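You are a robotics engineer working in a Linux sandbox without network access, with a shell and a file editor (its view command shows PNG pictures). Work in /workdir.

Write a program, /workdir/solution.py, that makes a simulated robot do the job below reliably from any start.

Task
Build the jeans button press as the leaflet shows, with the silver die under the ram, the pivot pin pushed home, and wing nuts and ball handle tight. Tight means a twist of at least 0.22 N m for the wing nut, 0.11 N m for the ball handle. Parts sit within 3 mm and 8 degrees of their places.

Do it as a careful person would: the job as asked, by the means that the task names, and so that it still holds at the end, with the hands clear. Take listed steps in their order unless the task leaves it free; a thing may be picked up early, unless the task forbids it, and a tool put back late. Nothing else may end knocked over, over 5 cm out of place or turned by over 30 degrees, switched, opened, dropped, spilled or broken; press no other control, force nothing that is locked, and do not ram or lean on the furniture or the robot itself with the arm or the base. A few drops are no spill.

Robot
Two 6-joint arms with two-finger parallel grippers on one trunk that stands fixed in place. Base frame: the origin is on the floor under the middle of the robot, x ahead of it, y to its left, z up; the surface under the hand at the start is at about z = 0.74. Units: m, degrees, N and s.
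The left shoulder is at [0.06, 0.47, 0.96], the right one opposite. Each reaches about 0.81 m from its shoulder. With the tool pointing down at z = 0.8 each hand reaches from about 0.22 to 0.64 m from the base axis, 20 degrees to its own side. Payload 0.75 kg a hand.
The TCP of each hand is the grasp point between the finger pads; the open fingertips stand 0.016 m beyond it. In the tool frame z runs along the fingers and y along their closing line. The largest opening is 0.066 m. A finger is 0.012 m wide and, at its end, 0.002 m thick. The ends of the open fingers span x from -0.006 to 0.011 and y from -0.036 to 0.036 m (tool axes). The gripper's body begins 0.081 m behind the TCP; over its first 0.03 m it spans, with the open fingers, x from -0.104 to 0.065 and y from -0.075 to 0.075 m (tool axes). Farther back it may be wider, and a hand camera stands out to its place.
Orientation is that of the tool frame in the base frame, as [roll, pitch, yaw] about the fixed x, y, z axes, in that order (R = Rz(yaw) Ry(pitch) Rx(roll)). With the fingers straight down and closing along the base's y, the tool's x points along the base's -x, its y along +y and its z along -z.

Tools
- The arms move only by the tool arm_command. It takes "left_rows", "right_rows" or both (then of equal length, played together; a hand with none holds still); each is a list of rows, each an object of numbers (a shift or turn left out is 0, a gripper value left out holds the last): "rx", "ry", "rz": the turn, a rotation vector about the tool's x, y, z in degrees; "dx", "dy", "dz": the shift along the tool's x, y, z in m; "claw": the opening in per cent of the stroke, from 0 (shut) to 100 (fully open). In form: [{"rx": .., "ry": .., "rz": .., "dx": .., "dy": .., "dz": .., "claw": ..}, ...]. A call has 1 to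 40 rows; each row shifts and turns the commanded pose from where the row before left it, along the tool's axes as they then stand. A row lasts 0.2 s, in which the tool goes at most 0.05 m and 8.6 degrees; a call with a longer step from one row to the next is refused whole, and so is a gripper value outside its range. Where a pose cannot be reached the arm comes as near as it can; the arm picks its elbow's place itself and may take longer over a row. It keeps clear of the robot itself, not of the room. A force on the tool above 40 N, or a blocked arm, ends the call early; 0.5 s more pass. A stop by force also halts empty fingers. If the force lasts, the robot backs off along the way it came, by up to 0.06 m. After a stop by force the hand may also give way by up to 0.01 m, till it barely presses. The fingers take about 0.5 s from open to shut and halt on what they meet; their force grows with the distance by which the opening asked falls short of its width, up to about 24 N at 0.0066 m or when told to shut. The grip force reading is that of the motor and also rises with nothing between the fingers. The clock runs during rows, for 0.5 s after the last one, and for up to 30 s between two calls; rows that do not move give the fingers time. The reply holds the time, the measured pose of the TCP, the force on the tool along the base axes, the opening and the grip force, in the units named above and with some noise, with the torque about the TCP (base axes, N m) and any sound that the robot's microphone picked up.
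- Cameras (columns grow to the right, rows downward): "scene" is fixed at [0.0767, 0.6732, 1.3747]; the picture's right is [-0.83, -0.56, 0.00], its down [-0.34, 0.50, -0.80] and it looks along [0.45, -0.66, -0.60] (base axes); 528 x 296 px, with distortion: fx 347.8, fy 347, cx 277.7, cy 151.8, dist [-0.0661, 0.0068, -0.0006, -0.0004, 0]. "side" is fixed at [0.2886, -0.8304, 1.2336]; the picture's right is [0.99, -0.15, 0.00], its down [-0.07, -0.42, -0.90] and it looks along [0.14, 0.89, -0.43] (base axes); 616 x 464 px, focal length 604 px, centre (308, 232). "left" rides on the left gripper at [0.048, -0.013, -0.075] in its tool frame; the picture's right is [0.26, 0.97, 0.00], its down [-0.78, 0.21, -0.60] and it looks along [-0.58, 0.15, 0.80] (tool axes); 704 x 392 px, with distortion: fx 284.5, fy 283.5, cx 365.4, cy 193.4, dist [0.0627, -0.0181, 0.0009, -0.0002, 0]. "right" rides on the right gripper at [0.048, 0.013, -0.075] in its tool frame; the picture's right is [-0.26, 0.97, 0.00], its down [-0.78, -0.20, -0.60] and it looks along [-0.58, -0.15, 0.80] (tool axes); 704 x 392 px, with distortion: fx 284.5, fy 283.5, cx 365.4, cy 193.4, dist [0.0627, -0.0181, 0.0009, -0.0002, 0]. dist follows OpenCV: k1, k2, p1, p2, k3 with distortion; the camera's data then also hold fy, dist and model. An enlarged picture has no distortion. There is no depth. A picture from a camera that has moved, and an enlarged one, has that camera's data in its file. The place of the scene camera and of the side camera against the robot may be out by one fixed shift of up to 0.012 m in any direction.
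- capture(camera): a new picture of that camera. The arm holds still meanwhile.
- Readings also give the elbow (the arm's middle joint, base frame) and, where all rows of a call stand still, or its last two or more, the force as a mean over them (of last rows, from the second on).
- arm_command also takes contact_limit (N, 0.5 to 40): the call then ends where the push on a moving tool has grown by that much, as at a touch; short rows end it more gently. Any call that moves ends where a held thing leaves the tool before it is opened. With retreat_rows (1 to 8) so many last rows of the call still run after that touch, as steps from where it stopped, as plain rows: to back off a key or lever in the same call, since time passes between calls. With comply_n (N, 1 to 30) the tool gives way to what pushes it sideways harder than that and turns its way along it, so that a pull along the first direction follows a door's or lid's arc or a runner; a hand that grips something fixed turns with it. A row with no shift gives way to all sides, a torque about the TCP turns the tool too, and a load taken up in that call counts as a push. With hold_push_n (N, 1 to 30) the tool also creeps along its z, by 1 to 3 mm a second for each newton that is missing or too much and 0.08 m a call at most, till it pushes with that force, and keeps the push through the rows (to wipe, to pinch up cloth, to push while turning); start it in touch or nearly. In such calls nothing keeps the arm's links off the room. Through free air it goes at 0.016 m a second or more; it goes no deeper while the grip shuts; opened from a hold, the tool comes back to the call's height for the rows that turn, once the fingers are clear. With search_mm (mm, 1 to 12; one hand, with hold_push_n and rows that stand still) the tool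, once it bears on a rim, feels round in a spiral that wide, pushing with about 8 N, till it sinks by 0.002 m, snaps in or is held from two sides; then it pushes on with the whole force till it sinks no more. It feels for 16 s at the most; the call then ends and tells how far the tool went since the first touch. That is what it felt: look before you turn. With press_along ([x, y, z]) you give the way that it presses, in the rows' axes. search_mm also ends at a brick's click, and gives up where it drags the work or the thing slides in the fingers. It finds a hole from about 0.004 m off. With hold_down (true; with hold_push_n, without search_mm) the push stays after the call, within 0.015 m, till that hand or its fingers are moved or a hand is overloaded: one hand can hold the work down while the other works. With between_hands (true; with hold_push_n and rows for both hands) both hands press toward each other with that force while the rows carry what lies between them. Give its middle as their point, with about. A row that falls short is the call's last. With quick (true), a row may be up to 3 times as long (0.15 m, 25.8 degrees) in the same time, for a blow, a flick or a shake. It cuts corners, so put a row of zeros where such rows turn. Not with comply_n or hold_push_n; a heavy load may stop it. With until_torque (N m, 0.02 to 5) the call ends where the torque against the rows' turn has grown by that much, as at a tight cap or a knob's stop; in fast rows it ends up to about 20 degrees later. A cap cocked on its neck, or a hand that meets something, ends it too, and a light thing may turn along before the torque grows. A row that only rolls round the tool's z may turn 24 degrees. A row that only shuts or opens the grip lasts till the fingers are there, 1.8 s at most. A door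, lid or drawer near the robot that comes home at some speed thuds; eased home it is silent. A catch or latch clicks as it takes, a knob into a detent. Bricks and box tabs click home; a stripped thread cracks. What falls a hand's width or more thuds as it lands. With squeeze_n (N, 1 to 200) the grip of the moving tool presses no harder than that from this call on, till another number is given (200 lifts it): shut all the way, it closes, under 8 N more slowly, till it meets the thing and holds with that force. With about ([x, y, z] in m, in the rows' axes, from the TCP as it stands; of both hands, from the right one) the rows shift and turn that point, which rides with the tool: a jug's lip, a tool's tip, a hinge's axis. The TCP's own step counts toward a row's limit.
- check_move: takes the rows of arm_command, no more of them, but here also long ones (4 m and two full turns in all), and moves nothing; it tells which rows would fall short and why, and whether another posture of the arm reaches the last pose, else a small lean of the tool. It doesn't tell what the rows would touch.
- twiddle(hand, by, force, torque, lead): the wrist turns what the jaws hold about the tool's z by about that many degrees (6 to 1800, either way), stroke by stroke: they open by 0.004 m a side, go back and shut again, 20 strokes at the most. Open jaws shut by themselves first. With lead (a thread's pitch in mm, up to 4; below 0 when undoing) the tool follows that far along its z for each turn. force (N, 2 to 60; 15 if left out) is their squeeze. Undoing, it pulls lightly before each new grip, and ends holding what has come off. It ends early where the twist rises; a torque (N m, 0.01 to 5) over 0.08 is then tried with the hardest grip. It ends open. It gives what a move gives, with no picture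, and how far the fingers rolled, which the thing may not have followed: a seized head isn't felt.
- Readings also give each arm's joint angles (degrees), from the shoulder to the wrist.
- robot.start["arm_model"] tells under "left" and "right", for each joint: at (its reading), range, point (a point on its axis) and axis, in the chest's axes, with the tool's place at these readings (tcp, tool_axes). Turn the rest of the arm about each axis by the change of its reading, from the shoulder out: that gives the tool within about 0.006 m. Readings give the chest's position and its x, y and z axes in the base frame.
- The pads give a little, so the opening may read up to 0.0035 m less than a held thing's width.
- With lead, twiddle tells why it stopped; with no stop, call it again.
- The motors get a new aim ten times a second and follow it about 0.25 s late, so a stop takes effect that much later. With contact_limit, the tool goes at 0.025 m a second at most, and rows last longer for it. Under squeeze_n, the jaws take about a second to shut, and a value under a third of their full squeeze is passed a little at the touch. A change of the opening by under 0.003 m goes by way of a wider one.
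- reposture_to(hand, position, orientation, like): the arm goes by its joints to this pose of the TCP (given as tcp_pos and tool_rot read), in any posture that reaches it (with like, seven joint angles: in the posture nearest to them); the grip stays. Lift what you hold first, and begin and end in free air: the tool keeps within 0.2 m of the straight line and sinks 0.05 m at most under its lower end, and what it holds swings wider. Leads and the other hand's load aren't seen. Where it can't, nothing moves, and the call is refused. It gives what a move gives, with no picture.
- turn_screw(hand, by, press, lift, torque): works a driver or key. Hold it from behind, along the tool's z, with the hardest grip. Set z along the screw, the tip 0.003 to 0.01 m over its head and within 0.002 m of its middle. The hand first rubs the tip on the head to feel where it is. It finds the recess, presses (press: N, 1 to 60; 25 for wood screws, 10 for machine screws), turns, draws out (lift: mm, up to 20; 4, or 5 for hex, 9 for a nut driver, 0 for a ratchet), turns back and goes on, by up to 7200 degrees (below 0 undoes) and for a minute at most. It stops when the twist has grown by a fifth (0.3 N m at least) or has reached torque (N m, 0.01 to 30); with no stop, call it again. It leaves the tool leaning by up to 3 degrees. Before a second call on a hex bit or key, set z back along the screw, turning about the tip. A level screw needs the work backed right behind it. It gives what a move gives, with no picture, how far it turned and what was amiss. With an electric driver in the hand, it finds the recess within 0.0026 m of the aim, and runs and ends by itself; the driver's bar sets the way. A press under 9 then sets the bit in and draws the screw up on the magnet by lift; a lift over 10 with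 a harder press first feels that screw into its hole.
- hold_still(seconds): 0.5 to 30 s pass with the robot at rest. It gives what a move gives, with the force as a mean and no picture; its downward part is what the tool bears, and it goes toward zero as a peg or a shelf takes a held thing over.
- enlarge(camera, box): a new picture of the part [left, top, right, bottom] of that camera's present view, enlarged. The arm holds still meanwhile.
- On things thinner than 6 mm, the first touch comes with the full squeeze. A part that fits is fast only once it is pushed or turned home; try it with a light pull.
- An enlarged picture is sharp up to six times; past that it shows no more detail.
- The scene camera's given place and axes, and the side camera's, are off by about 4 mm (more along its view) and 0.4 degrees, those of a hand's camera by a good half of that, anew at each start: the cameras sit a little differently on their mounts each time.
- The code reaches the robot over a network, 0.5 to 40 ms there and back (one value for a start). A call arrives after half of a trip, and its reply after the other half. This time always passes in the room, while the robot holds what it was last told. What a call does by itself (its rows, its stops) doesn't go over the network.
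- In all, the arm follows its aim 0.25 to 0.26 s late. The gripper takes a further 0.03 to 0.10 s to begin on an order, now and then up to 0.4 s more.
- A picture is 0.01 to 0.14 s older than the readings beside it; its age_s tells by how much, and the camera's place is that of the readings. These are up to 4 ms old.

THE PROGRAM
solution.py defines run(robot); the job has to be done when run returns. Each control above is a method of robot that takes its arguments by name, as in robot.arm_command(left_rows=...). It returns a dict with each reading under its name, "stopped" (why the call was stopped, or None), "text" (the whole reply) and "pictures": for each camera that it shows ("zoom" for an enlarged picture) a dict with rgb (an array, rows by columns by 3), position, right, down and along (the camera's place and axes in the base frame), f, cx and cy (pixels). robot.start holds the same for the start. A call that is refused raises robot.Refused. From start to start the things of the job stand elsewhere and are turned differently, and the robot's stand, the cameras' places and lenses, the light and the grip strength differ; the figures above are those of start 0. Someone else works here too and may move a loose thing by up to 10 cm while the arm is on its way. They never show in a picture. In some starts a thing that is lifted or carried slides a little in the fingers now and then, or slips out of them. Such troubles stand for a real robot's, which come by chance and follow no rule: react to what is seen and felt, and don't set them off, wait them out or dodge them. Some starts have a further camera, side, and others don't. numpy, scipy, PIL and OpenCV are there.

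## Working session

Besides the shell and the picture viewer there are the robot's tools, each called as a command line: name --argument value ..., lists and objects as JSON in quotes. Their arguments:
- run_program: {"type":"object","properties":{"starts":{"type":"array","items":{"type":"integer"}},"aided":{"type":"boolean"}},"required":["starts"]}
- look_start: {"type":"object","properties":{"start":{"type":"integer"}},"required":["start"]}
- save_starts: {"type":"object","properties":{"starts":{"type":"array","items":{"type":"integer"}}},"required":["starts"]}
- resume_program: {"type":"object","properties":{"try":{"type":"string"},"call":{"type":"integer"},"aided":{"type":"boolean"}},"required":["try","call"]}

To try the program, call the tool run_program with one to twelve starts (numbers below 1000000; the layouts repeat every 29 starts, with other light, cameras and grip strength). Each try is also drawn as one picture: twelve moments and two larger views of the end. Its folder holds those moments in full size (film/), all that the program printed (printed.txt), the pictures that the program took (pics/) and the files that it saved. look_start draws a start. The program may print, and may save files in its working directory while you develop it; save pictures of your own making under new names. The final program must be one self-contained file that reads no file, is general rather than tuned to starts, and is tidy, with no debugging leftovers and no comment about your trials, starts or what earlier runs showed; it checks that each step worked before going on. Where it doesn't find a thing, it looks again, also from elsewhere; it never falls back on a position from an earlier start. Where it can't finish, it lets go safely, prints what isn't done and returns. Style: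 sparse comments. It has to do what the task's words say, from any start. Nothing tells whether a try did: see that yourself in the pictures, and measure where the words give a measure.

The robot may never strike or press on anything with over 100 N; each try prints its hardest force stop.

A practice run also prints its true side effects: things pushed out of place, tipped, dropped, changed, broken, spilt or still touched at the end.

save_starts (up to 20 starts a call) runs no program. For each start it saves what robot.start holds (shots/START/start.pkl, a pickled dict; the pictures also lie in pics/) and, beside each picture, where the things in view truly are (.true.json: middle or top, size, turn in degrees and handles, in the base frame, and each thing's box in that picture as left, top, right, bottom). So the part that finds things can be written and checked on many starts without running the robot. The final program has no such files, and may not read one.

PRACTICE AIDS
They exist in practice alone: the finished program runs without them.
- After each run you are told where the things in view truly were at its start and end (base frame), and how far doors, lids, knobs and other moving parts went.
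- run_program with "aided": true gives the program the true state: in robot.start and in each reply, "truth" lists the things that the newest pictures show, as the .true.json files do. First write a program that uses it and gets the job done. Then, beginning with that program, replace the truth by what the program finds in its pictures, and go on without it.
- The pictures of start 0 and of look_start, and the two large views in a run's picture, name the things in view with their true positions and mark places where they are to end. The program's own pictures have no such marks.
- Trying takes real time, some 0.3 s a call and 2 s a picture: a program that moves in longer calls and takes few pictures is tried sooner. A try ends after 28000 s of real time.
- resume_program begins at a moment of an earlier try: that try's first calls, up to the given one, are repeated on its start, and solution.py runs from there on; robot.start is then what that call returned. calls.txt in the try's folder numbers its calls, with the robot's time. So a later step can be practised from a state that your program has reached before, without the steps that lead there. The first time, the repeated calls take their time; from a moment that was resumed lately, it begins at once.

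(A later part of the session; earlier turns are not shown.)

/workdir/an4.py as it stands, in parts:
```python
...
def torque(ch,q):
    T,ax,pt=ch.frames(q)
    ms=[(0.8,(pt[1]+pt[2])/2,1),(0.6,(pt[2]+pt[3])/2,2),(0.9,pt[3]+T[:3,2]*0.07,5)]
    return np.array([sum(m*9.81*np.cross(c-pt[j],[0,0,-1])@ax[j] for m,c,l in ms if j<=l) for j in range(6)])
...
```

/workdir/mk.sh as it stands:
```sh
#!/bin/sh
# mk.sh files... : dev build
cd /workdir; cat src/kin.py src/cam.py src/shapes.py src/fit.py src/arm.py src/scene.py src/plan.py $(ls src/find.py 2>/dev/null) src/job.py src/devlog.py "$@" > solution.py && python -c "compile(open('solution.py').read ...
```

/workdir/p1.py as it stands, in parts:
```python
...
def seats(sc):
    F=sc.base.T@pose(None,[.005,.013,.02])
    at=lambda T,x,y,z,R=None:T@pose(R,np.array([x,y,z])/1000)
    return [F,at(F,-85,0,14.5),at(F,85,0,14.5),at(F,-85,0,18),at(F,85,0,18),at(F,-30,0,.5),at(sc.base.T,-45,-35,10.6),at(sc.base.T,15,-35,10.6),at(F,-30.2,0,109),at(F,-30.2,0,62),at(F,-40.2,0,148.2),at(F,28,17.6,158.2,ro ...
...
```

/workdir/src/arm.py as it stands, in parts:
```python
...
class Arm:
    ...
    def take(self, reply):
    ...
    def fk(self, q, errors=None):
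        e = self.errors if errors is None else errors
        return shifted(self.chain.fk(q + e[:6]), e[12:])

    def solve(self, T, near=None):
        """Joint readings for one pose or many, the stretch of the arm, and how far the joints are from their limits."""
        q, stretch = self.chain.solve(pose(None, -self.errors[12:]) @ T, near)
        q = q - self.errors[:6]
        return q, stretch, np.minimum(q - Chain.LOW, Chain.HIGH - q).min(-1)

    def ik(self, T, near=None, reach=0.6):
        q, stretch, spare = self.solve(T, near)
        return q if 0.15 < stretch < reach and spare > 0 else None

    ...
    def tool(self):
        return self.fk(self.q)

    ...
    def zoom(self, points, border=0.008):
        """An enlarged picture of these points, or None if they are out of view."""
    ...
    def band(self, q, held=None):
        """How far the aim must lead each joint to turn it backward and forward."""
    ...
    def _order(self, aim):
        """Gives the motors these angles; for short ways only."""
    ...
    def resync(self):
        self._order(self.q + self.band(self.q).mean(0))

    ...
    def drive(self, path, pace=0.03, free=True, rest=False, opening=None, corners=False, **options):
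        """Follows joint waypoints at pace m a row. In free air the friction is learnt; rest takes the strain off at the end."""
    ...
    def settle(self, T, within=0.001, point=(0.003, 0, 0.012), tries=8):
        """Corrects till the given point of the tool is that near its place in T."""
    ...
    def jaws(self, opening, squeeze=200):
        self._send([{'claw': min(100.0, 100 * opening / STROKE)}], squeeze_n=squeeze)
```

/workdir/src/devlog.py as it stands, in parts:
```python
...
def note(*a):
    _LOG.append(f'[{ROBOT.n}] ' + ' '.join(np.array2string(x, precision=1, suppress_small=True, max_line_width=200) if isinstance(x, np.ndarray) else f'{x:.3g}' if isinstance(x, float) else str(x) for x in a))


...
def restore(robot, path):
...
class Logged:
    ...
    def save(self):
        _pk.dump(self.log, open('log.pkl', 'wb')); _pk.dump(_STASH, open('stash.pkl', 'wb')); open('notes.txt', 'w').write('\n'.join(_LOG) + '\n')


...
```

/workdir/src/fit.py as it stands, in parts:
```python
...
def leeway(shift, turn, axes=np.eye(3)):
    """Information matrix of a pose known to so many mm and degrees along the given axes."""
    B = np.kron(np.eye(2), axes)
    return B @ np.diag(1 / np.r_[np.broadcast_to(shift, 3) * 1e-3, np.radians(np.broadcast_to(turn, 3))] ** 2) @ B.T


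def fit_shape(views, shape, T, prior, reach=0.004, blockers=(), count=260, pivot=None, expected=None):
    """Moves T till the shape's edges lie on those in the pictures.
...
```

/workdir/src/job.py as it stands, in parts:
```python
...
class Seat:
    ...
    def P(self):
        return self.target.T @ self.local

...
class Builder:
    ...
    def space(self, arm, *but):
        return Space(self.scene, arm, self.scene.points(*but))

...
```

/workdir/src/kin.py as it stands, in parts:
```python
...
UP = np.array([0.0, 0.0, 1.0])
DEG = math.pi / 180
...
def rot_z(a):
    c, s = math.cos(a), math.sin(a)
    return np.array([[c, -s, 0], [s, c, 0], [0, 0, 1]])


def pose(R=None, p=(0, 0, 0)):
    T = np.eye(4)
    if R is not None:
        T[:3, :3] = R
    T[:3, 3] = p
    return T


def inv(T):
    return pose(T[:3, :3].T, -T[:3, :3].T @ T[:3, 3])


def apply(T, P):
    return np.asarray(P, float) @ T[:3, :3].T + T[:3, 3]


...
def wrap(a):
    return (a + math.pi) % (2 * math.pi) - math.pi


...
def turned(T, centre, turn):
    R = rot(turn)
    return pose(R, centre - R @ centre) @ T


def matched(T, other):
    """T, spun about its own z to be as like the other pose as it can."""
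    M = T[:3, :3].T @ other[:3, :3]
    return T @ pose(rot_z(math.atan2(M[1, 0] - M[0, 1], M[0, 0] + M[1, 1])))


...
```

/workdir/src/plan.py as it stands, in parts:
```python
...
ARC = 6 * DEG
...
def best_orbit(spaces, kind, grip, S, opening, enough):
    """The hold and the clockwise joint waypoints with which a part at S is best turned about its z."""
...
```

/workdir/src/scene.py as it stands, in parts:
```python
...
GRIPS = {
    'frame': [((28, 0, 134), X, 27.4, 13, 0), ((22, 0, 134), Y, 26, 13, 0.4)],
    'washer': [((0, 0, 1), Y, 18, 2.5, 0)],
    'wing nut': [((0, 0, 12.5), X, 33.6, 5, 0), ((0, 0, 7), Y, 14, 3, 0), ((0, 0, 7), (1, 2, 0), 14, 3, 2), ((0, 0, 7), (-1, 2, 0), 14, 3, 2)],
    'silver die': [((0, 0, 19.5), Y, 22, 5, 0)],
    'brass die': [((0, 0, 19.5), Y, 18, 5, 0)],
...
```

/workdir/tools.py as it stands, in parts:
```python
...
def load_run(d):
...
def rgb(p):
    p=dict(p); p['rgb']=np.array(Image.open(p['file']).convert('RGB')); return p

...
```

resume_program --try "runs/024_start7" --call 257 --aided true

```text
start 7: the program ran to its end; ended at 728 s after 162 calls; force stops 0; side effects: none; picture: runs/026_start7/film.png
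truly, at the start (base frame, m): press frame middle [0.475, -0.242, 0.831], turned 151.0 degrees; washer middle [0.272, 0.175, 0.755], turned -90.0 degrees; button die middle [0.46, 0.243, 0.759], turned -143.0 degrees; rivet die middle [0.289, 0.383, 0.759], turned 171.0 degrees; eyelet die middle [0.559, 0.313, 0.759], turned 77.0 degrees; return spring middle [0.605, 0.268, 0.759], turned -88.0 degrees; press ram middle [0.577, 0.11, 0.789], turned 12.0 degrees; press lever middle [0.458, -0.071, 0.756], turned -178.0 degrees; pivot pin middle [0.328, -0.11, 0.754], turned -90.0 degrees; wing nut middle [0.362, 0.244, 0.755], turned -54.0 degrees; wing nut middle [0.568, -0.008, 0.755], turned 127.0 degrees; ball handle middle [0.314, -0.31, 0.757], turned 38.0 degrees; press base middle [0.429, 0.08, 0.765], turned -90.0 degrees; grey project board middle [0.432, 0.08, 0.758], turned -90.0 degrees; button press leaflet middle [0.773, 0.079, 0.873], turned -94.0 degrees
truly, at the end (base frame, m): press frame middle [0.44, 0.078, 0.851], turned -88.0 degrees; washer middle [0.437, 0.162, 0.777], turned 60.0 degrees; washer middle [0.443, -0.009, 0.777], turned 32.0 degrees; button die middle [0.461, 0.243, 0.759], turned -143.0 degrees; rivet die middle [0.29, 0.383, 0.759], turned 171.0 degrees; eyelet die middle [0.56, 0.313, 0.759], turned 77.0 degrees; return spring middle [0.606, 0.268, 0.759], turned -88.0 degrees; press ram middle [0.578, 0.11, 0.789], turned 12.0 degrees; press lever middle [0.458, -0.071, 0.756], turned -178.0 degrees; pivot pin middle [0.328, -0.11, 0.754], turned -90.0 degrees; wing nut middle [0.437, 0.162, 0.787], turned 55.0 degrees; wing nut middle [0.568, -0.008, 0.755], turned 127.0 degrees; ball handle middle [0.314, -0.31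, 0.757], turned 38.0 degrees; grey project board middle [0.432, 0.08, 0.758], turned -90.0 degrees; press base middle [0.427, 0.082, 0.765], turned -88.0 degrees; button press leaflet middle [0.773, 0.079, 0.873], turned -94.0 degrees
```

resume_program --try "runs/023_start2" --call 371 --aided true

```text
start 2: the program ran to its end; ended at 532 s after 76 calls; force stops 0; side effects: none; picture: runs/027_start2/film.png
truly, at the start (base frame, m): press frame middle [0.593, -0.29, 0.831], turned 164.0 degrees; washer middle [0.322, 0.125, 0.755], turned -90.0 degrees; washer middle [0.322, 0.075, 0.755], turned -90.0 degrees; button die middle [0.504, 0.226, 0.759], turned 164.0 degrees; rivet die middle [0.329, 0.285, 0.759], turned -59.0 degrees; eyelet die middle [0.278, 0.059, 0.759], turned 173.0 degrees; return spring middle [0.565, 0.152, 0.759], turned -71.0 degrees; press ram middle [0.57, -0.096, 0.789], turned 41.0 degrees; press lever middle [0.384, 0.028, 0.756], turned -90.0 degrees; pivot pin middle [0.378, -0.16, 0.754], turned -90.0 degrees; wing nut middle [0.351, 0.209, 0.755], turned 70.0 degrees; wing nut middle [0.306, -0.248, 0.755], turned 68.0 degrees; ball handle middle [0.317, -0.303, 0.763], turned -42.0 degrees; press base middle [0.479, 0.03, 0.765], turned -90.0 degrees; grey project board middle [0.482, 0.03, 0.758], turned -90.0 degrees
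truly, at the end (base frame, m): press frame middle [0.493, 0.026, 0.851], turned -90.0 degrees; washer middle [0.322, 0.125, 0.755], turned -90.0 degrees; washer middle [0.322, 0.075, 0.755], turned -90.0 degrees; button die middle [0.492, 0.056, 0.779], turned -91.0 degrees; rivet die middle [0.444, 0.075, 0.769], turned 165.0 degrees; eyelet die middle [0.444, 0.016, 0.769], turned 59.0 degrees; return spring middle [0.492, 0.056, 0.889], turned -87.0 degrees; press ram middle [0.492, 0.056, 0.871], turned -33.0 degrees; press lever middle [0.49, 0.065, 0.924], turned -88.0 degrees; pivot pin middle [0.476, -0.003, 0.923], turned -85.0 degrees; wing nut middle [0.351, 0.209, 0.755], turned 70.0 degrees; wing nut middle [0.306, -0.248, 0.755], turned 68.0 degrees; ball handle middle [0.317, -0.303, 0.763], turned -42.0 degrees; press base middle [0.479, 0.03, 0.765], turned -90.0 degrees; grey project board middle [0.482, 0.03, 0.758], turned -90.0 degrees; button press leaflet middle [0.813, 0.014, 0.873], turned -92.0 degrees
```

```bash
cd /workdir && cut -c1-250 runs/026_start7/notes.txt | grep -v "85.4\|  fit" | sed 's/TRUE wing nut/T/' | awk '!/T \[ *8[0-9]\./' | head -150
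```

```text
[257] orbit left 20 -1 21 [-42.   30.  102.4  14.4  28.8 -30.3] [-31.8  43.6  75.7 -19.1  68.9 119.4]
[258] go left 1 [-42.7  23.6 104.7  13.2  32.9 -29.4]
[261]   aim [-3.   0.6 -1.6] [-0.6 -0.9  0.4] 0.562 573
[261]   aim base [ 0.  -0.2  0.2] [ 0.  -0.  -0.2] 0.757 580
[262]    T [-84.8   0.4  27. ] yaw 31 tilt 0 | base [429.  80. 765.] -89
[262] height 6.85 wing 123 start 33.4
[262] go left 1 [-36.2  22.1 106.2 -11.8  31.9  29.4]
[264]    reach [-1.3  0.  -2. ]
[265]    reach [ 0.8 -0.1 -0. ]
[266]    reach [1.2 0.5 0.3]
[272]   width 12.5 torque [-0.09, -0.13, 0.05]
[273]   turned 86.6 miss [-2.3 -0.6 -0.1] [-0.   0.6  0. ] w 12.5 [-0.14, -0.16, 0.11] [-2.9, 1.5, -0.5]
[275]    T [-84.8   0.4  27. ] yaw -54 tilt 0 | base [428.  80. 765.] -89
[275] height 6.26 wing 36.7 start 29.7
[276]   back miss [-0.6  0.   1.5]
[280]   width 32.8 torque [-0.06, 0.3, -0.04]
[281]   turned 90 miss [-1.1  0.5 -0.4] [-0.1  0.3  0. ] w 32.8 [-0.1, -0.02, 0.11] [-4.8, 2.8, 1.6]
[283]    T [-84.8   0.4  27. ] yaw 216 tilt 0 | base [428.  80. 765.] -89
[283] height 6.13 wing -53.1 start 29.5
[284]   back miss [0.  0.4 0.3]
[285]   width 12.5 torque [0.08, 0.0, -0.02]
[286]   turned 90 miss [-1.2  0.4  0.9] [-0.   0.2 -0.2] w 12.5 [0.11, 0.15, 0.08] [-3.2, 2.0, 1.5]
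[288]    T [-84.8  -0.6  26. ] yaw 126 tilt 0 | base [428.  80. 765.] -89
[288] height 5.93 wing -143 start 29.4
[289]   back miss [-0.2  0.1  0.8]
[290]   width 33 torque [0.16, -0.01, 0.01]
[291]   turned 90 miss [-1.1  0.2  1. ] [-0.   0.3  0.1] w 33 [-0.15, -0.2, 0.06] [-3.5, 3.4, -0.5]
[292] checkpoint s3
[293]    T [-84.8  -0.6  26. ] yaw 36 tilt 0 | base [428.  80. 765.] -89
[293] height 5.69 wing 127 start 29.7
[294]   back miss [ 1.1 -0.2 -0.7]
[295]   width 12.5 torque [0.1, 0.04, -0.03]
[296]   turned 90 miss [-1.3 -0.1 -0.5] [ 0.1  0.3 -0.3] w 12.5 [-0.03, -0.06, 0.13] [-4.9, 3.9, 2.4]
[298]    T [-85.8  -0.6  26. ] yaw -53 tilt 0 | base [428.  79. 765.] -89
[298] height 5.57 wing 38.2 start 28.2
[299]   back miss [ 0.1 -0.6  0.2]
[300]   width 32.8 torque [-0.18, -0.01, 0.08]
[301]   turned 90 miss [-1. -0. -0.] [ 0.4  0.6 -0.6] w 33 [0.01, 0.01, 0.12] [-2.0, 0.3, 1.4]
[303]    T [-85.6   0.8  26. ] yaw 217 tilt 0 | base [428.  79. 765.] -88
[303] height 5.15 wing -51.2 start 27.6
[304]   back miss [0.9 0.7 0.2]
[305]   width 12.5 torque [0.05, 0.12, -0.01]
[306]   turned 90 miss [-0.   0.4  0.3] [ 0.2  0.1 -0.2] w 12.5 [-0.18, -0.09, 0.08] [-2.4, 1.1, -0.1]
[308]    T [-85.6  -0.2  25. ] yaw 127 tilt 0 | base [428.  79. 765.] -88
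[308] height 5.12 wing -141 start 27.8
[309]   back miss [ 1.  -0.6  0.1]
[310]   width 32.8 torque [-0.03, 0.29, -0.03]
[311]   turned 90 miss [-1.1 -0.6  0.1] [ 0.3  0.5 -0.5] w 33 [-0.07, -0.08, 0.13] [-0.7, 0.4, 0.5]
[312] checkpoint s7
[313]    T [-85.6  -0.2  25. ] yaw 37 tilt 0 | base [428.  79. 765.] -88
[313] height 4.9 wing 129 start 27.6
[314]   back miss [ 0.7 -0.5 -0.4]
[315]   width 12.5 torque [0.05, 0.05, -0.05]
[316]   turned 90 miss [ 0.1 -0.  -0.7] [ 0.5  0.5 -0.4] w 12.5 [-0.06, -0.06, 0.14] [-2.1, 0.6, 0.1]
[318]    T [-84.6   0.8  25. ] yaw -52 tilt 0 | base [427.  80. 765.] -88
[318] height 4.56 wing 39.8 start 26.6
[319]   back miss [-0.7 -0.6 -0.7]
[320]   width 32.8 torque [-0.09, 0.18, -0.07]
[321]   turned 90 miss [ 0.9 -0.3 -0.6] [ 0.3  0.2 -0.2] w 33 [-0.15, -0.13, 0.1] [-4.3, 1.2, 0.4]
[323]    T [-84.6  -0.2  25. ] yaw 218 tilt 0 | base [427.  80. 765.] -88
[323] height 4.09 wing -49.7 start 26.2
[324]   back miss [-0.3 -0.7 -0.8]
[325]   width 12.5 torque [-0.16, 0.03, 0.01]
[326]   turned 90 miss [ 1.6 -0.4 -0.4] [ 0.3  0.2 -0.4] w 12.5 [-0.07, -0.13, 0.05] [-3.6, 0.4, -0.4]
[328]    T [-85.6  -0.2  24. ] yaw 128 tilt 0 | base [427.  80. 765.] -88
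[328] height 4 wing -140 start 26.4
[329]   back miss [ 0.2 -0.7  0.5]
[330]   width 32.8 torque [0.14, -0.02, -0.02]
[331]   turned 90 miss [ 2.7 -0.7  0.1] [ 0.2 -0.  -0.1] w 33 [-0.12, -0.05, 0.06] [-4.4, 0.3, 0.1]
[332] checkpoint s11
[333]    T [-85.6  -0.2  24. ] yaw 38 tilt 0 | base [426.  81. 765.] -88
[333] height 3.77 wing 130 start 26.6
[334]   back miss [-0.3 -1.5 -0.9]
[339]   width 12.5 torque [0.12, 0.02, 0.0]
[340]   turned 90 miss [ 1.7 -1.3  1. ] [-0.3 -0.5  0.2] w 12.5 [-0.04, -0.08, 0.08] [-6.5, 4.8, 0.7]
[342]    T [-84.6  -1.2  24. ] yaw -52 tilt 0 | base [427.  81. 765.] -88
[342] height 3.49 wing 40.4 start 26
[343]   back miss [1.  0.8 2.6]
[346]   width 32.8 torque [-0.07, -0.01, 0.01]
[347]   turned 90 miss [ 3.4 -0.2  0.5] [-0.4 -0.6  0.3] w 32.8 [-0.12, -0.09, 0.08] [-10.1, 6.1, 3.1]
[349]    T [-85.6  -1.2  24. ] yaw 218 tilt 0 | base [427.  81. 765.] -88
[349] height 3.26 wing -49.5 start 25.9
[350]   back miss [-0.9  0.4  0. ]
[351]   width 12.5 torque [0.08, 0.11, -0.07]
[352]   turned 90 miss [ 3.9  0.7 -0. ] [-0.5 -0.4  0.5] w 12.5 [-0.01, -0.09, 0.1] [-7.0, 3.8, 1.1]
[354]    T [-84.6  -0.2  23. ] yaw 128 tilt 0 | base [427.  82. 765.] -88
[354] height 2.99 wing -140 start 26.4
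[355]   back miss [ 0.7  0.2 -1. ]
[356]   width 32.8 torque [0.18, -0.05, 0.04]
[357]   turned 90 miss [ 3.1 -0.4 -0.4] [-0.4 -0.6  0.5] w 32.8 [-0.05, -0.11, 0.09] [-7.8, 5.0, 1.4]
[358] checkpoint s15
[359]    T [-84.6  -0.2  23. ] yaw 38 tilt 0 | base [427.  82. 765.] -88
[359] height 2.75 wing 130 start 26.2
[360]   back miss [-0.8 -0.9 -0.5]
[361]   width 12.5 torque [-0.19, -0.06, 0.02]
[362]   turned 90 miss [ 3.4 -1.  -0.5] [-0.4 -0.5  0.2] w 12.5 [-0.12, -0.06, 0.07] [-6.9, 3.2, -0.2]
[364]    T [-85.6  -0.2  23. ] yaw -52 tilt 0 | base [427.  82. 765.] -88
[364] height 2.33 wing 39.8 start 26.6
[365]   back miss [ 1.1 -0.4 -1.6]
[368]   width 33 torque [0.05, -0.09, -0.01]
[369]   turned 90 miss [ 3.8 -0.6  0.5] [-0.4 -0.7  0.2] w 32.8 [-0.15, -0.15, 0.12] [-9.2, 6.0, 3.3]
[371]    T [-85.6  -0.2  23. ] yaw 218 tilt 0 | base [427.  82. 765.] -88
[371] height 2.1 wing -50.2 start 26.6
[372]   back miss [-0.3 -0.3  3.1]
[375]   width 12.5 torque [0.0, -0.01, 0.02]
[376]   turned 90 miss [ 4.2 -0.2  0.8] [-0.6 -1.1 -0.2] w 12.5 [-0.04, -0.04, 0.07] [-9.7, 6.1, 2.5]
[378]    T [-85.6  -0.2  22. ] yaw 129 tilt 0 | base [427.  82. 765.] -88
[378] height 1.87 wing -139 start 25.9
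[379]   back miss [0.4 0.6 0.1]
[380]   width 32.8 torque [0.1, 0.13, -0.06]
[381]   turned 90 miss [ 4.  -0.3  0.7] [-0.5 -0.8  0.1] w 32.8 [-0.19, -0.21, 0.07] [-7.7, 4.4, 1.0]
[382] checkpoint s19
[383]    T [-85.6  -0.2  22. ] yaw 39 tilt 0 | base [427.  82. 765.] -88
[383] height 1.5 wing 131 start 25.8
[384]   back miss [-0.3 -0.9 -0.7]
[385]   width 12.5 torque [0.06, 0.07, -0.01]
[386]   turned 90 miss [ 3.5 -1.  -0.5] [-0.5 -0.8 -0.2] w 12.5 [0.0, -0.08, 0.08] [-8.0, 5.8, 2.6]
[388]    T [-84.6  -0.2  22. ] yaw -51 tilt 0 | base [427.  83. 765.] -88
[388]    T [ 90.9 124.7 -11. ] yaw 215 tilt 0 | base [427.  83. 765.] -88
[388] height 1.16 wing 41.1 start 25.4
[389]   back miss [-0.  -0.1 -1.4]
[390]   width 32.8 torque [0.09, -0.02, -0.02]
[391]   turned 90 miss [ 4.3 -0.8 -0.9] [-0.5 -0.7 -0.4] w 32.8 [-0.08, 0.01, 0.12] [-8.8, 4.3, 1.9]
[393]    T [-84.6  -1.2  22. ] yaw 220 tilt 0 | base [427.  83. 765.] -88
[393]    T [ 90.9 124.7 -11. ] yaw 215 tilt 0 | base [427.  83. 765.] -88
[393] height 0.957 wing -48.2 start 24.6
[394]   back miss [ 0.5  0.4 -0.8]
[395]   width 12.5 torque [0.04, 0.08, -0.05]
[396]   turned 90 miss [ 5.5 -0.8 -0.3] [-0.5 -1.2 -0.5] w 12.7 [-0.06, -0.03, 0.17] [-9.8, 3.7, -0.1]
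[398]    T [-84.4   0.2  21. ] yaw 143 tilt 0 | base [426.  83. 765.] -87
[398]    T [ 93.3 124.  -11. ] yaw 214 tilt 0 | base [426.  83. 765.] -87
[398] height 0.82 wing -124 start 10.1
[399]   back miss [ 0.6 -2.7 -0.9]
[403]   width 32.8 torque [-0.19, -0.02, -0.05]
[404]   turned 90 miss [4.1 0.7 0.9] [-0.6 -1.1 -0.4] w 12.5 [-0.01, 0.06, 0.18] [-11.0, 3.6, 2.9]
[405] checkpoint s23
[406]    T [-85.6  -1.2  21. ] yaw 147 tilt 0 | base [427.  82. 765.] -88
[406] height 0.695 wing 136 start 20.8
[407]   back miss [0.2 1.3 1.4]
[412]   width 32.2 torque [-0.05, 0.22, -0.05]
[413]   turned 90 miss [ 2.8 -0.1  1.1] [-0.6 -0.8 -0.2] w 12.7 [0.0, 0.03, 0.16] [-9.8, 5.5, 1.8]
[415]    T [-85.6  -0.2  21. ] yaw 143 tilt 0 | base [427.  82. 765.] -88
[415] height 0.587 wing 55.4 start 11
[416]   back miss [ 0.4  0.7 -0.2]
[417]   width 32.8 torque [0.04, -0.11, -0.01]
[418]   turned 90 miss [ 1.8 -1.   0.5] [-0.5 -0.6 -0.3] w 12.5 [0.01, 0.04, 0.16] [-8.4, 4.9, 1.3]
[419] cpu 4.67 clock 728
```

```bash
cd /workdir && cut -c1-500 runs/027_start2/notes.txt
```

```text
[371] plan pin right ((0, 0, 41), (0, 1, 0)) 80 1 1.57 True
[371] go left 1 [ 14.2 -33.7 122.8  -3.7  93.   -3.6]
[372] go right 1 [ 51.2  25.4 107.6 -13.4  39.7  59.3]
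[375]   fit pin [ 1.1 -0.5 -0. ] [-0.  -0.3 -0.1] 0.742 232
[376]    reach [-1.6  0.  -1.1]
[377]    reach [-0.7 -0.4 -1. ]
[378]    reach [ 0.6 -0.6  0.2]
[383]   width 16.9 of 17 off [-0.7 -0.3  0.6]
[385]   gauge pin [-0.5 -0.   0.2] [30.2 -0.4 -4.9] 0.813 30
[385] go right 1 [48.5 29.8 77.  15.  43.6 41.7]
[386] checkpoint over
[387]   gauge pin [ 0.1  0.  -0.1] [ 0.1 -0.   0.1] 0.803 30
[389]   aim [ 0.8  0.6 -0.2] [ 0.1 -0.  -0.3] 0.602 378
[389]   aim frame [-0.  -0.  -0.3] [ 0.  -0.1 -0.1] 0.643 380
[433]   probe 0.8/8.3 1.3/6.0T 0.7/7.0 0.3/6.3 1.2/6.6T 0.7/7.8 0.4/5.1 0.7/5.2 0.3/5.9 0.5/6.1 0.4/4.5 0.2/4.5 0.2/4.4 0.3/4.3 0.2/4.2 0.2/4.2 0.2/4.1 0.2/4.1 0.1/4.1 0.3/3.6 1.4/3.0T 1.2/3.1T 1.5/4.6T 0.4/3.9T 0.7/3.2T 0.1/3.5 0.1/3.5 0.4/3.5 0.7/2.5T 1.1/2.8T 0.6/3.5 0.5/2.3T 0.3/2.3T 0.3/2.2T 0.3/2.2T 0.3/2.1T 0.5/1.7 0.6/0.7 0.3/0.8 0.3/0.9 0.3/0.9W 2.3/-0.9W 1.3/-1.5W 1.2/-3.3 met [ 0.  -0.3 -0. ] turn [-1.   0.4  2.3]
[434]    TRUE frame [-1.  1. 85.] yaw 0 tilt 0 | base [479.  30. 765.] -90
[434]    TRUE lever [-39.   3. 158.] yaw -1 tilt 0 | base [479.  30. 765.] -90
[434]    TRUE pin [ 27. -34. 158.] yaw -2 tilt 90 | base [479.  30. 765.] -90
[434] checkpoint in
[443]   press 1.1/27.7 1.4/25.1 1.7/21.1 2.2/16.7 2.6/13.7 0.4/7.5 0.6/4.5 1.2/1.7 1.5/0.4 2.1/-1.8 turn [-1.7  2.3  3.4]
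[444]    TRUE frame [-1.  5. 85.] yaw 0 tilt 3 | base [479.  30. 766.] -90
[444]    TRUE lever [-40.   6. 158.] yaw 2 tilt 3 | base [479.  30. 766.] -90
[444]    TRUE pin [ 27.  -5. 158.] yaw -2 tilt 91 | base [479.  30. 766.] -90
[444] [-6.2, -6.4, 1.4]
[444] checkpoint pressed
[445]   let go [ 1.8 -0.7 -0.3]
[447]    TRUE frame [-1.  1. 85.] yaw 0 tilt 0 | base [479.  30. 765.] -90
[447]    TRUE lever [-40.  -2. 158.] yaw 2 tilt 0 | base [479.  30. 765.] -90
[447]    TRUE pin [ 28. -16. 157.] yaw 5 tilt 93 | base [479.  30. 765.] -90
[447] checkpoint 11
[447] cpu 4.6 clock 532
```

```bash
cd /workdir && python - <<'E'
from tools import *
import cv2
log,out=load_run('runs/027_start2')
ims=[cv2.resize(rgb(o['pic'])['rgb'],(704,392)) for o in out if o['n'] in (388,389,434,444,447,387)]
Image.fromarray(np.vstack([np.hstack(ims[i:i+2]) for i in range(0,6,2)])).save('tmp/ov.png')
for e in log[-1:]:
    for t in e[3]['truth']: print(t)
log,out=load_run('runs/026_start7')
for t in [e for e in log if e[3]['pictures']][-1][3]['truth']: print(t)
from scipy.spatial.transform import Rotation as R
for n,name,kw,r in log[1:]:
    if 'until_torque' in kw:
        z=R.from_euler('xyz',r['left_tool_rot'],degrees=True).as_matrix()[:,2]
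        print(n,round(float(np.dot(r['left_ft_torque'],z)),3),r['left_gripper_width'],r['left_gripper_force'],len(kw['left_rows']),r['clock'])
E
```

```text
{'name': 'press frame', 'centre': [0.493, 0.026, 0.851], 'size': [0.2, 0.048, 0.17], 'yaw': -90.0, 'tilt': 0, 'foot_top_z': [0.766, 0.936]}
{'name': 'washer', 'centre': [0.322, 0.125, 0.755], 'size': [0.018, 0.018, 0.002], 'yaw': -90.0, 'tilt': 0, 'foot_top_z': [0.754, 0.756]}
{'name': 'washer', 'centre': [0.322, 0.075, 0.755], 'size': [0.018, 0.018, 0.002], 'yaw': -90.0, 'tilt': 0, 'foot_top_z': [0.754, 0.756]}
{'name': 'button die', 'centre': [0.492, 0.056, 0.779], 'size': [0.022, 0.022, 0.026], 'yaw': -91.0, 'tilt': 0, 'foot_top_z': [0.766, 0.792]}
{'name': 'rivet die', 'centre': [0.444, 0.075, 0.769], 'size': [0.018, 0.018, 0.026], 'yaw': 165.0, 'tilt': 0, 'foot_top_z': [0.756, 0.782]}
{'name': 'eyelet die', 'centre': [0.444, 0.016, 0.769], 'size': [0.018, 0.018, 0.026], 'yaw': 59.0, 'tilt': 0, 'foot_top_z': [0.756, 0.782]}
{'name': 'return spring', 'centre': [0.492, 0.056, 0.889], 'size': [0.019, 0.019, 0.026], 'yaw': -87.0, 'tilt': 0, 'foot_top_z': [0.876, 0.902]}
{'name': 'press ram', 'centre': [0.492, 0.056, 0.871], 'size': [0.022, 0.022, 0.086], 'yaw': -33.0, 'tilt': 0, 'foot_top_z': [0.828, 0.914]}
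{'name': 'press lever', 'centre': [0.49, 0.065, 0.924], 'size': [0.164, 0.012, 0.02], 'yaw': -88.0, 'tilt': 0, 'foot_top_z': [0.914, 0.934]}
{'name': 'pivot pin', 'centre': [0.476, -0.003, 0.923], 'size': [0.018, 0.016, 0.05], 'yaw': -85.0, 'tilt': 93, 'foot_top_z': [0.91, 0.937]}
{'name': 'wing nut', 'centre': [0.351, 0.209, 0.755], 'size': [0.034, 0.014, 0.018], 'yaw': 70.0, 'tilt': 0, 'foot_top_z': [0.746, 0.764]}
{'name': 'wing nut', 'centre': [0.306, -0.248, 0.755], 'size': [0.034, 0.014, 0.018], 'yaw': 68.0, 'tilt': 0, 'foot_top_z': [0.746, 0.764]}
{'name': 'ball handle', 'centre': [0.317, -0.303, 0.763], 'size': [0.032, 0.032, 0.035], 'yaw': -42.0, 'tilt': 0, 'foot_top_z': [0.746, 0.781]}
{'name': 'press base', 'centre': [0.479, 0.03, 0.765], 'size': [0.25, 0.11, 0.039], 'yaw': -90.0, 'tilt': 0, 'foot_top_z': [0.746, 0.785]}
{'name': 'grey project board', 'centre': [0.482, 0.03, 0.758], 'size': [0.68, 0.42, 0.036], 'yaw': -90.0, 'tilt': 0, 'foot_top_z': [0.74, 0.776]}
{'name': 'button press leaflet', 'centre': [0.813, 0.014, 0.873], 'size': [0.42, 0.193, 0.265], 'yaw': -92.0, 'tilt': 0, 'foot_top_z': [0.74, 1.005]}
{'name': 'press frame', 'centre': [0.44, 0.078, 0.851], 'size': [0.2, 0.048, 0.17], 'yaw': -88.0, 'tilt': 0, 'foot_top_z': [0.766, 0.936]}
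{'name': 'washer', 'centre': [0.437, 0.163, 0.777], 'size': [0.018, 0.018, 0.002], 'yaw': 60.0, 'tilt': 0, 'foot_top_z': [0.776, 0.778]}
{'name': 'washer', 'centre': [0.443, -0.008, 0.777], 'size': [0.018, 0.018, 0.002], 'yaw': 32.0, 'tilt': 0, 'foot_top_z': [0.776, 0.778]}
{'name': 'button die', 'centre': [0.461, 0.243, 0.759], 'size': [0.022, 0.022, 0.026], 'yaw': -143.0, 'tilt': 0, 'foot_top_z': [0.746, 0.771]}
{'name': 'rivet die', 'centre': [0.29, 0.383, 0.759], 'size': [0.018, 0.018, 0.026], 'yaw': 171.0, 'tilt': 0, 'foot_top_z': [0.746, 0.771]}
{'name': 'eyelet die', 'centre': [0.56, 0.313, 0.759], 'size': [0.018, 0.018, 0.026], 'yaw': 77.0, 'tilt': 0, 'foot_top_z': [0.746, 0.771]}
{'name': 'return spring', 'centre': [0.606, 0.268, 0.759], 'size': [0.019, 0.019, 0.026], 'yaw': -88.0, 'tilt': 0, 'foot_top_z': [0.746, 0.772]}
{'name': 'press ram', 'centre': [0.577, 0.11, 0.789], 'size': [0.022, 0.022, 0.086], 'yaw': 12.0, 'tilt': 0, 'foot_top_z': [0.746, 0.832]}
{'name': 'press lever', 'centre': [0.458, -0.071, 0.756], 'size': [0.164, 0.012, 0.02], 'yaw': -178.0, 'tilt': 0, 'foot_top_z': [0.746, 0.766]}
{'name': 'pivot pin', 'centre': [0.328, -0.11, 0.754], 'size': [0.018, 0.016, 0.05], 'yaw': -90.0, 'tilt': 90, 'foot_top_z': [0.746, 0.762]}
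{'name': 'wing nut', 'centre': [0.437, 0.163, 0.787], 'size': [0.034, 0.014, 0.018], 'yaw': 55.0, 'tilt': 0, 'foot_top_z': [0.778, 0.796]}
{'name': 'wing nut', 'centre': [0.568, -0.008, 0.755], 'size': [0.034, 0.014, 0.018], 'yaw': 127.0, 'tilt': 0, 'foot_top_z': [0.746, 0.764]}
{'name': 'ball handle', 'centre': [0.314, -0.31, 0.757], 'size': [0.032, 0.032, 0.035], 'yaw': 38.0, 'tilt': 180, 'foot_top_z': [0.74, 0.775]}
{'name': 'grey project board', 'centre': [0.432, 0.08, 0.758], 'size': [0.68, 0.42, 0.036], 'yaw': -90.0, 'tilt': 0, 'foot_top_z': [0.74, 0.776]}
{'name': 'press base', 'centre': [0.427, 0.082, 0.765], 'size': [0.25, 0.11, 0.039], 'yaw': -88.0, 'tilt': 0, 'foot_top_z': [0.746, 0.785]}
{'name': 'button press leaflet', 'centre': [0.773, 0.079, 0.873], 'size': [0.42, 0.193, 0.265], 'yaw': -94.0, 'tilt': 0, 'foot_top_z': [0.74, 1.005]}
273 -0.038 0.0125 32.7 30 331.1
281 -0.076 0.0328 32.5 32 348.5
286 -0.134 0.0125 32.7 32 362.1
291 0.021 0.033 32.8 32 378.4
296 -0.103 0.0125 32.6 32 392.2
301 -0.118 0.033 32.8 32 406.6
306 -0.013 0.0125 33.1 32 419.7
311 -0.089 0.033 33.2 32 433.2
316 -0.105 0.0125 31.3 32 448.0
321 -0.031 0.033 32.8 32 462.7
326 -0.001 0.0125 32.8 32 476.4
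331 -0.018 0.033 32.3 32 492.0
340 -0.049 0.0125 33.4 32 508.6
347 -0.027 0.0328 32.9 32 525.5
352 -0.073 0.0125 32.6 32 542.2
357 -0.049 0.0328 32.4 32 560.2
362 -0.024 0.0125 32.5 32 574.8
369 -0.044 0.0328 33.4 32 593.1
376 -0.047 0.0125 32.7 32 609.5
381 0.027 0.0328 33.2 32 628.0
386 -0.058 0.0125 32.5 32 642.8
391 -0.097 0.0328 33.5 32 659.4
396 -0.139 0.0127 33.0 32 674.7
404 -0.185 0.0125 33.2 32 692.9
413 -0.158 0.0127 32.8 32 710.2
418 -0.164 0.0125 28.7 32 726.5
```

View /workdir/tmp/ov.png

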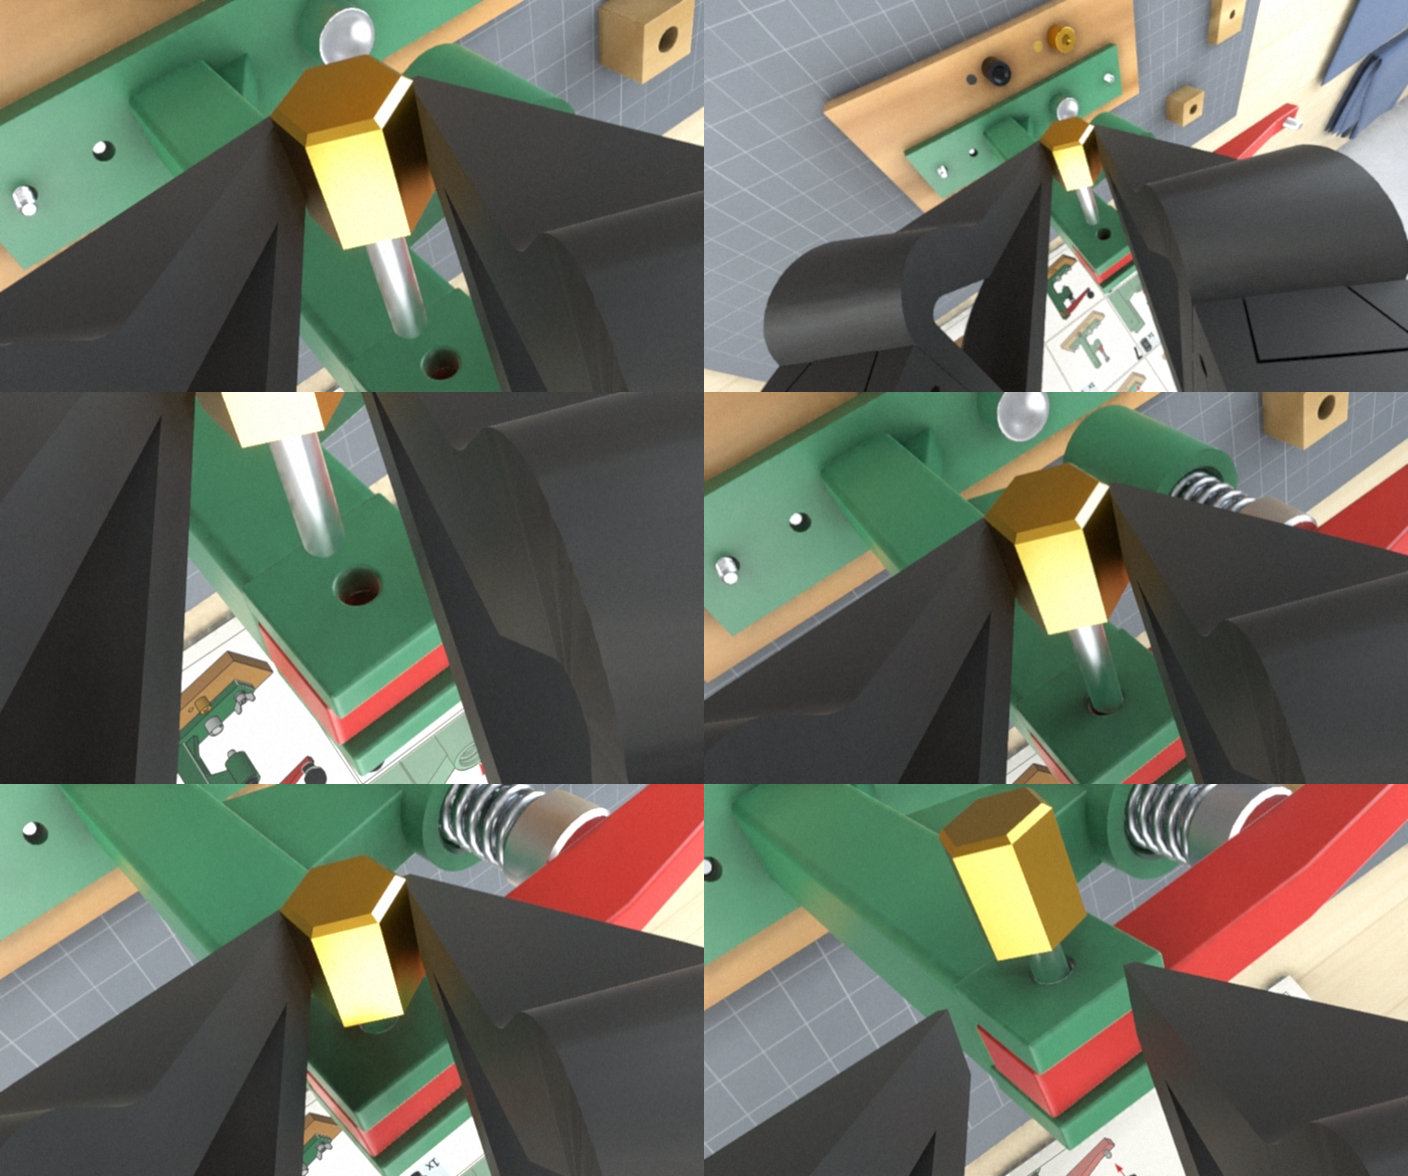

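```bash
cd /workdir && cat > exp/e22.py <<'E'


def twist_test(b, k):
    sc = b.scene; seat = b.seats[k]; part = sc.parts[k]
    spaces = [b.space(a, part) for a in b.arms]
    _, hold, path = best_orbit(spaces, part.kind, GRIPS[part.kind][1], seat.P, 0.046, 20)
    arm = hold.arm
    T0 = arm.fk(path[0]); psi0 = math.atan2(T0[1, 1], T0[0, 1]); span = (len(path) - 1) * ARC
    arm.resync()
    def psi_now(): return psi0 + wrap(math.atan2(arm.tool[1, 1], arm.tool[0, 1]) - psi0 + 1) - 1
    def at_psi(a):
        return matched(S, turned(T0, S[:3, 3], UP * (a - psi0)) @ hold.G) @ inv(hold.G)
    def way(a, c):
        count = max(1, int(abs(a - c) / ARC + 0.5)); q = arm.q; out = []
        for s in np.arange(1, count + 1) / count:
            q = arm.ik(at_psi(a + (c - a) * s), q); out.append(q)
        return out
    def yaws():
        v = arm.zoom(apply(part.T, part.shape.corners), 0.012)
        t = [t for t in ROBOT.truth if t['name'] == 'wing nut' and t['centre'][2] > .77]
        return v, t and t[0]['yaw'], ROBOT.known['press base']['yaw'], ROBOT.known['press base']['centre']
    for gamma, total, drop in ((0, 30, 0), (90, 64, 0), (-12, 36, 0), (90, 64, 0.002)):
        view = yaws()[0]
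        best = max((fit_shape([view], part.shape, part.T @ pose(rot_z(a * DEG)), leeway((1.5, 1.5, 0.5), (0.5, 0.5, 12)), 0.005) for a in range(0, 180, 20)), key=lambda f: f[1])
        part.T = best[0]; w = math.atan2(part.T[1, 0], part.T[0, 0])
        S = pose(seat.P[:3, :3], part.T[:3, 3] - UP * drop)
        start = psi0 - (psi0 - w + gamma * DEG) % math.pi
        note('=== gamma', gamma, 'share', best[1], 'start', (psi0 - start) / DEG, 'of', span / DEG, (part.T[:3, 3] - seat.P[:3, 3]) * 1e3)
        if psi0 - start > span + 10 * DEG: continue
        arm.drive(way(psi_now(), start), pace=0.025)
        arm.settle(at_psi(start), 0.001, tries=6)
        arm.jaws(0)
        psi = start
        for j in range(total // 2 + 1):
            r = ROBOT.last; z = arm.tool[:3, 2]; lag = np.degrees(arm.chain.solve(arm.aim, arm.q)[0] - arm.q)
            msg = ['  %3d' % (2 * j), 'turned %.1f' % ((start - psi_now()) / DEG), 'roll %.2f' % (arm.torque @ z), 'Tz %.2f' % arm.torque[2], 'w %.1f' % (arm.width * 1e3), r[arm.side + '_gripper_force'], r[arm.side + '_force'], 'lag', lag]
            if j % 4 == 0: msg += yaws()[1:]
            note(*msg)
            q = arm.ik(at_psi(psi - 2 * DEG), arm.q)
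            if q is None: break
            before = arm.ik(at_psi(psi), arm.q); psi -= 2 * DEG
            low, high = arm.band(q)
            arm._order(q + np.where(q > before, high, low))
        arm.jaws(0.046)


def main(robot):
    now = robot.start
    b = restore(robot, '/workdir/runs/026_start7/state_s23.pkl'); sc = b.scene
    for a in b.arms: a.take(now)
    twist_test(b, 3)
E
./mk.sh exp/e22.py; tail -1 runs/026_start7/calls.txt
```

```text
419 728.3 s arm_command
```

resume_program --try "runs/026_start7" --call 405 --aided true

```text
start 7: the program ran to its end; ended at 759 s after 79 calls; force stops 0; side effects: press nut0 is still touched; picture: runs/028_start7/film.png
truly, at the start (base frame, m): press frame middle [0.475, -0.242, 0.831], turned 151.0 degrees; washer middle [0.272, 0.175, 0.755], turned -90.0 degrees; button die middle [0.46, 0.243, 0.759], turned -143.0 degrees; rivet die middle [0.289, 0.383, 0.759], turned 171.0 degrees; eyelet die middle [0.559, 0.313, 0.759], turned 77.0 degrees; return spring middle [0.605, 0.268, 0.759], turned -88.0 degrees; press ram middle [0.577, 0.11, 0.789], turned 12.0 degrees; press lever middle [0.458, -0.071, 0.756], turned -178.0 degrees; pivot pin middle [0.328, -0.11, 0.754], turned -90.0 degrees; wing nut middle [0.362, 0.244, 0.755], turned -54.0 degrees; wing nut middle [0.568, -0.008, 0.755], turned 127.0 degrees; ball handle middle [0.314, -0.31, 0.757], turned 38.0 degrees; press base middle [0.429, 0.08, 0.765], turned -90.0 degrees; grey project board middle [0.432, 0.08, 0.758], turned -90.0 degrees; button press leaflet middle [0.773, 0.079, 0.873], turned -94.0 degrees
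truly, at the end (base frame, m): press frame middle [0.432, 0.074, 0.851], turned -99.0 degrees; washer middle [0.445, 0.157, 0.777], turned 49.0 degrees; button die middle [0.461, 0.243, 0.759], turned -143.0 degrees; rivet die middle [0.29, 0.383, 0.759], turned 171.0 degrees; eyelet die middle [0.56, 0.313, 0.759], turned 77.0 degrees; return spring middle [0.606, 0.268, 0.759], turned -88.0 degrees; press ram middle [0.577, 0.11, 0.789], turned 12.0 degrees; press lever middle [0.458, -0.071, 0.756], turned -178.0 degrees; pivot pin middle [0.328, -0.11, 0.754], turned -90.0 degrees; wing nut middle [0.446, 0.157, 0.787], turned 0.0 degrees; wing nut middle [0.568, -0.008, 0.755], turned 127.0 degrees; ball handle middle [0.314, -0.31, 0.757], turned 38.0 degrees; grey project board middle [0.432, 0.08, 0.758], turned -90.0 degrees; press base middle [0.42, 0.08, 0.765], turned -99.0 degrees; button press leaflet middle [0.773, 0.079, 0.873], turned -94.0 degrees
osture_to(
    ~~~~~~~~~~~^^^^^^^^^^^^^^^^^^^^^^^^^
        hand=self.side, position=self.aim[:3, 3].tolist(), like=like.tolist(),
        ^^^^^^^^^^^^^^^^^^^^^^^^^^^^^^^^^^^^^^^^^^^^^^^^^^^^^^^^^^^^^^^^^^^^^^
        orientation=Rotation.from_matrix(self.aim[:3, :3]).as_euler('xyz', degrees=True).tolist()))
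        ^^^^^^^^^^^^^^^^^^^^^^^^^^^^^^^^^^^^^^^^^^^^^^^^^^^^^^^^^^^^^^^^^^^^^^^^^^^^^^^^^^^^^^^^^^^
  File "solution.py", line 724, in _check
    raise Halted(reply['stopped'])
<run_path>.Halted: stopped (left hand): the held thing left the tool; the commanded pose is now the measured one
```

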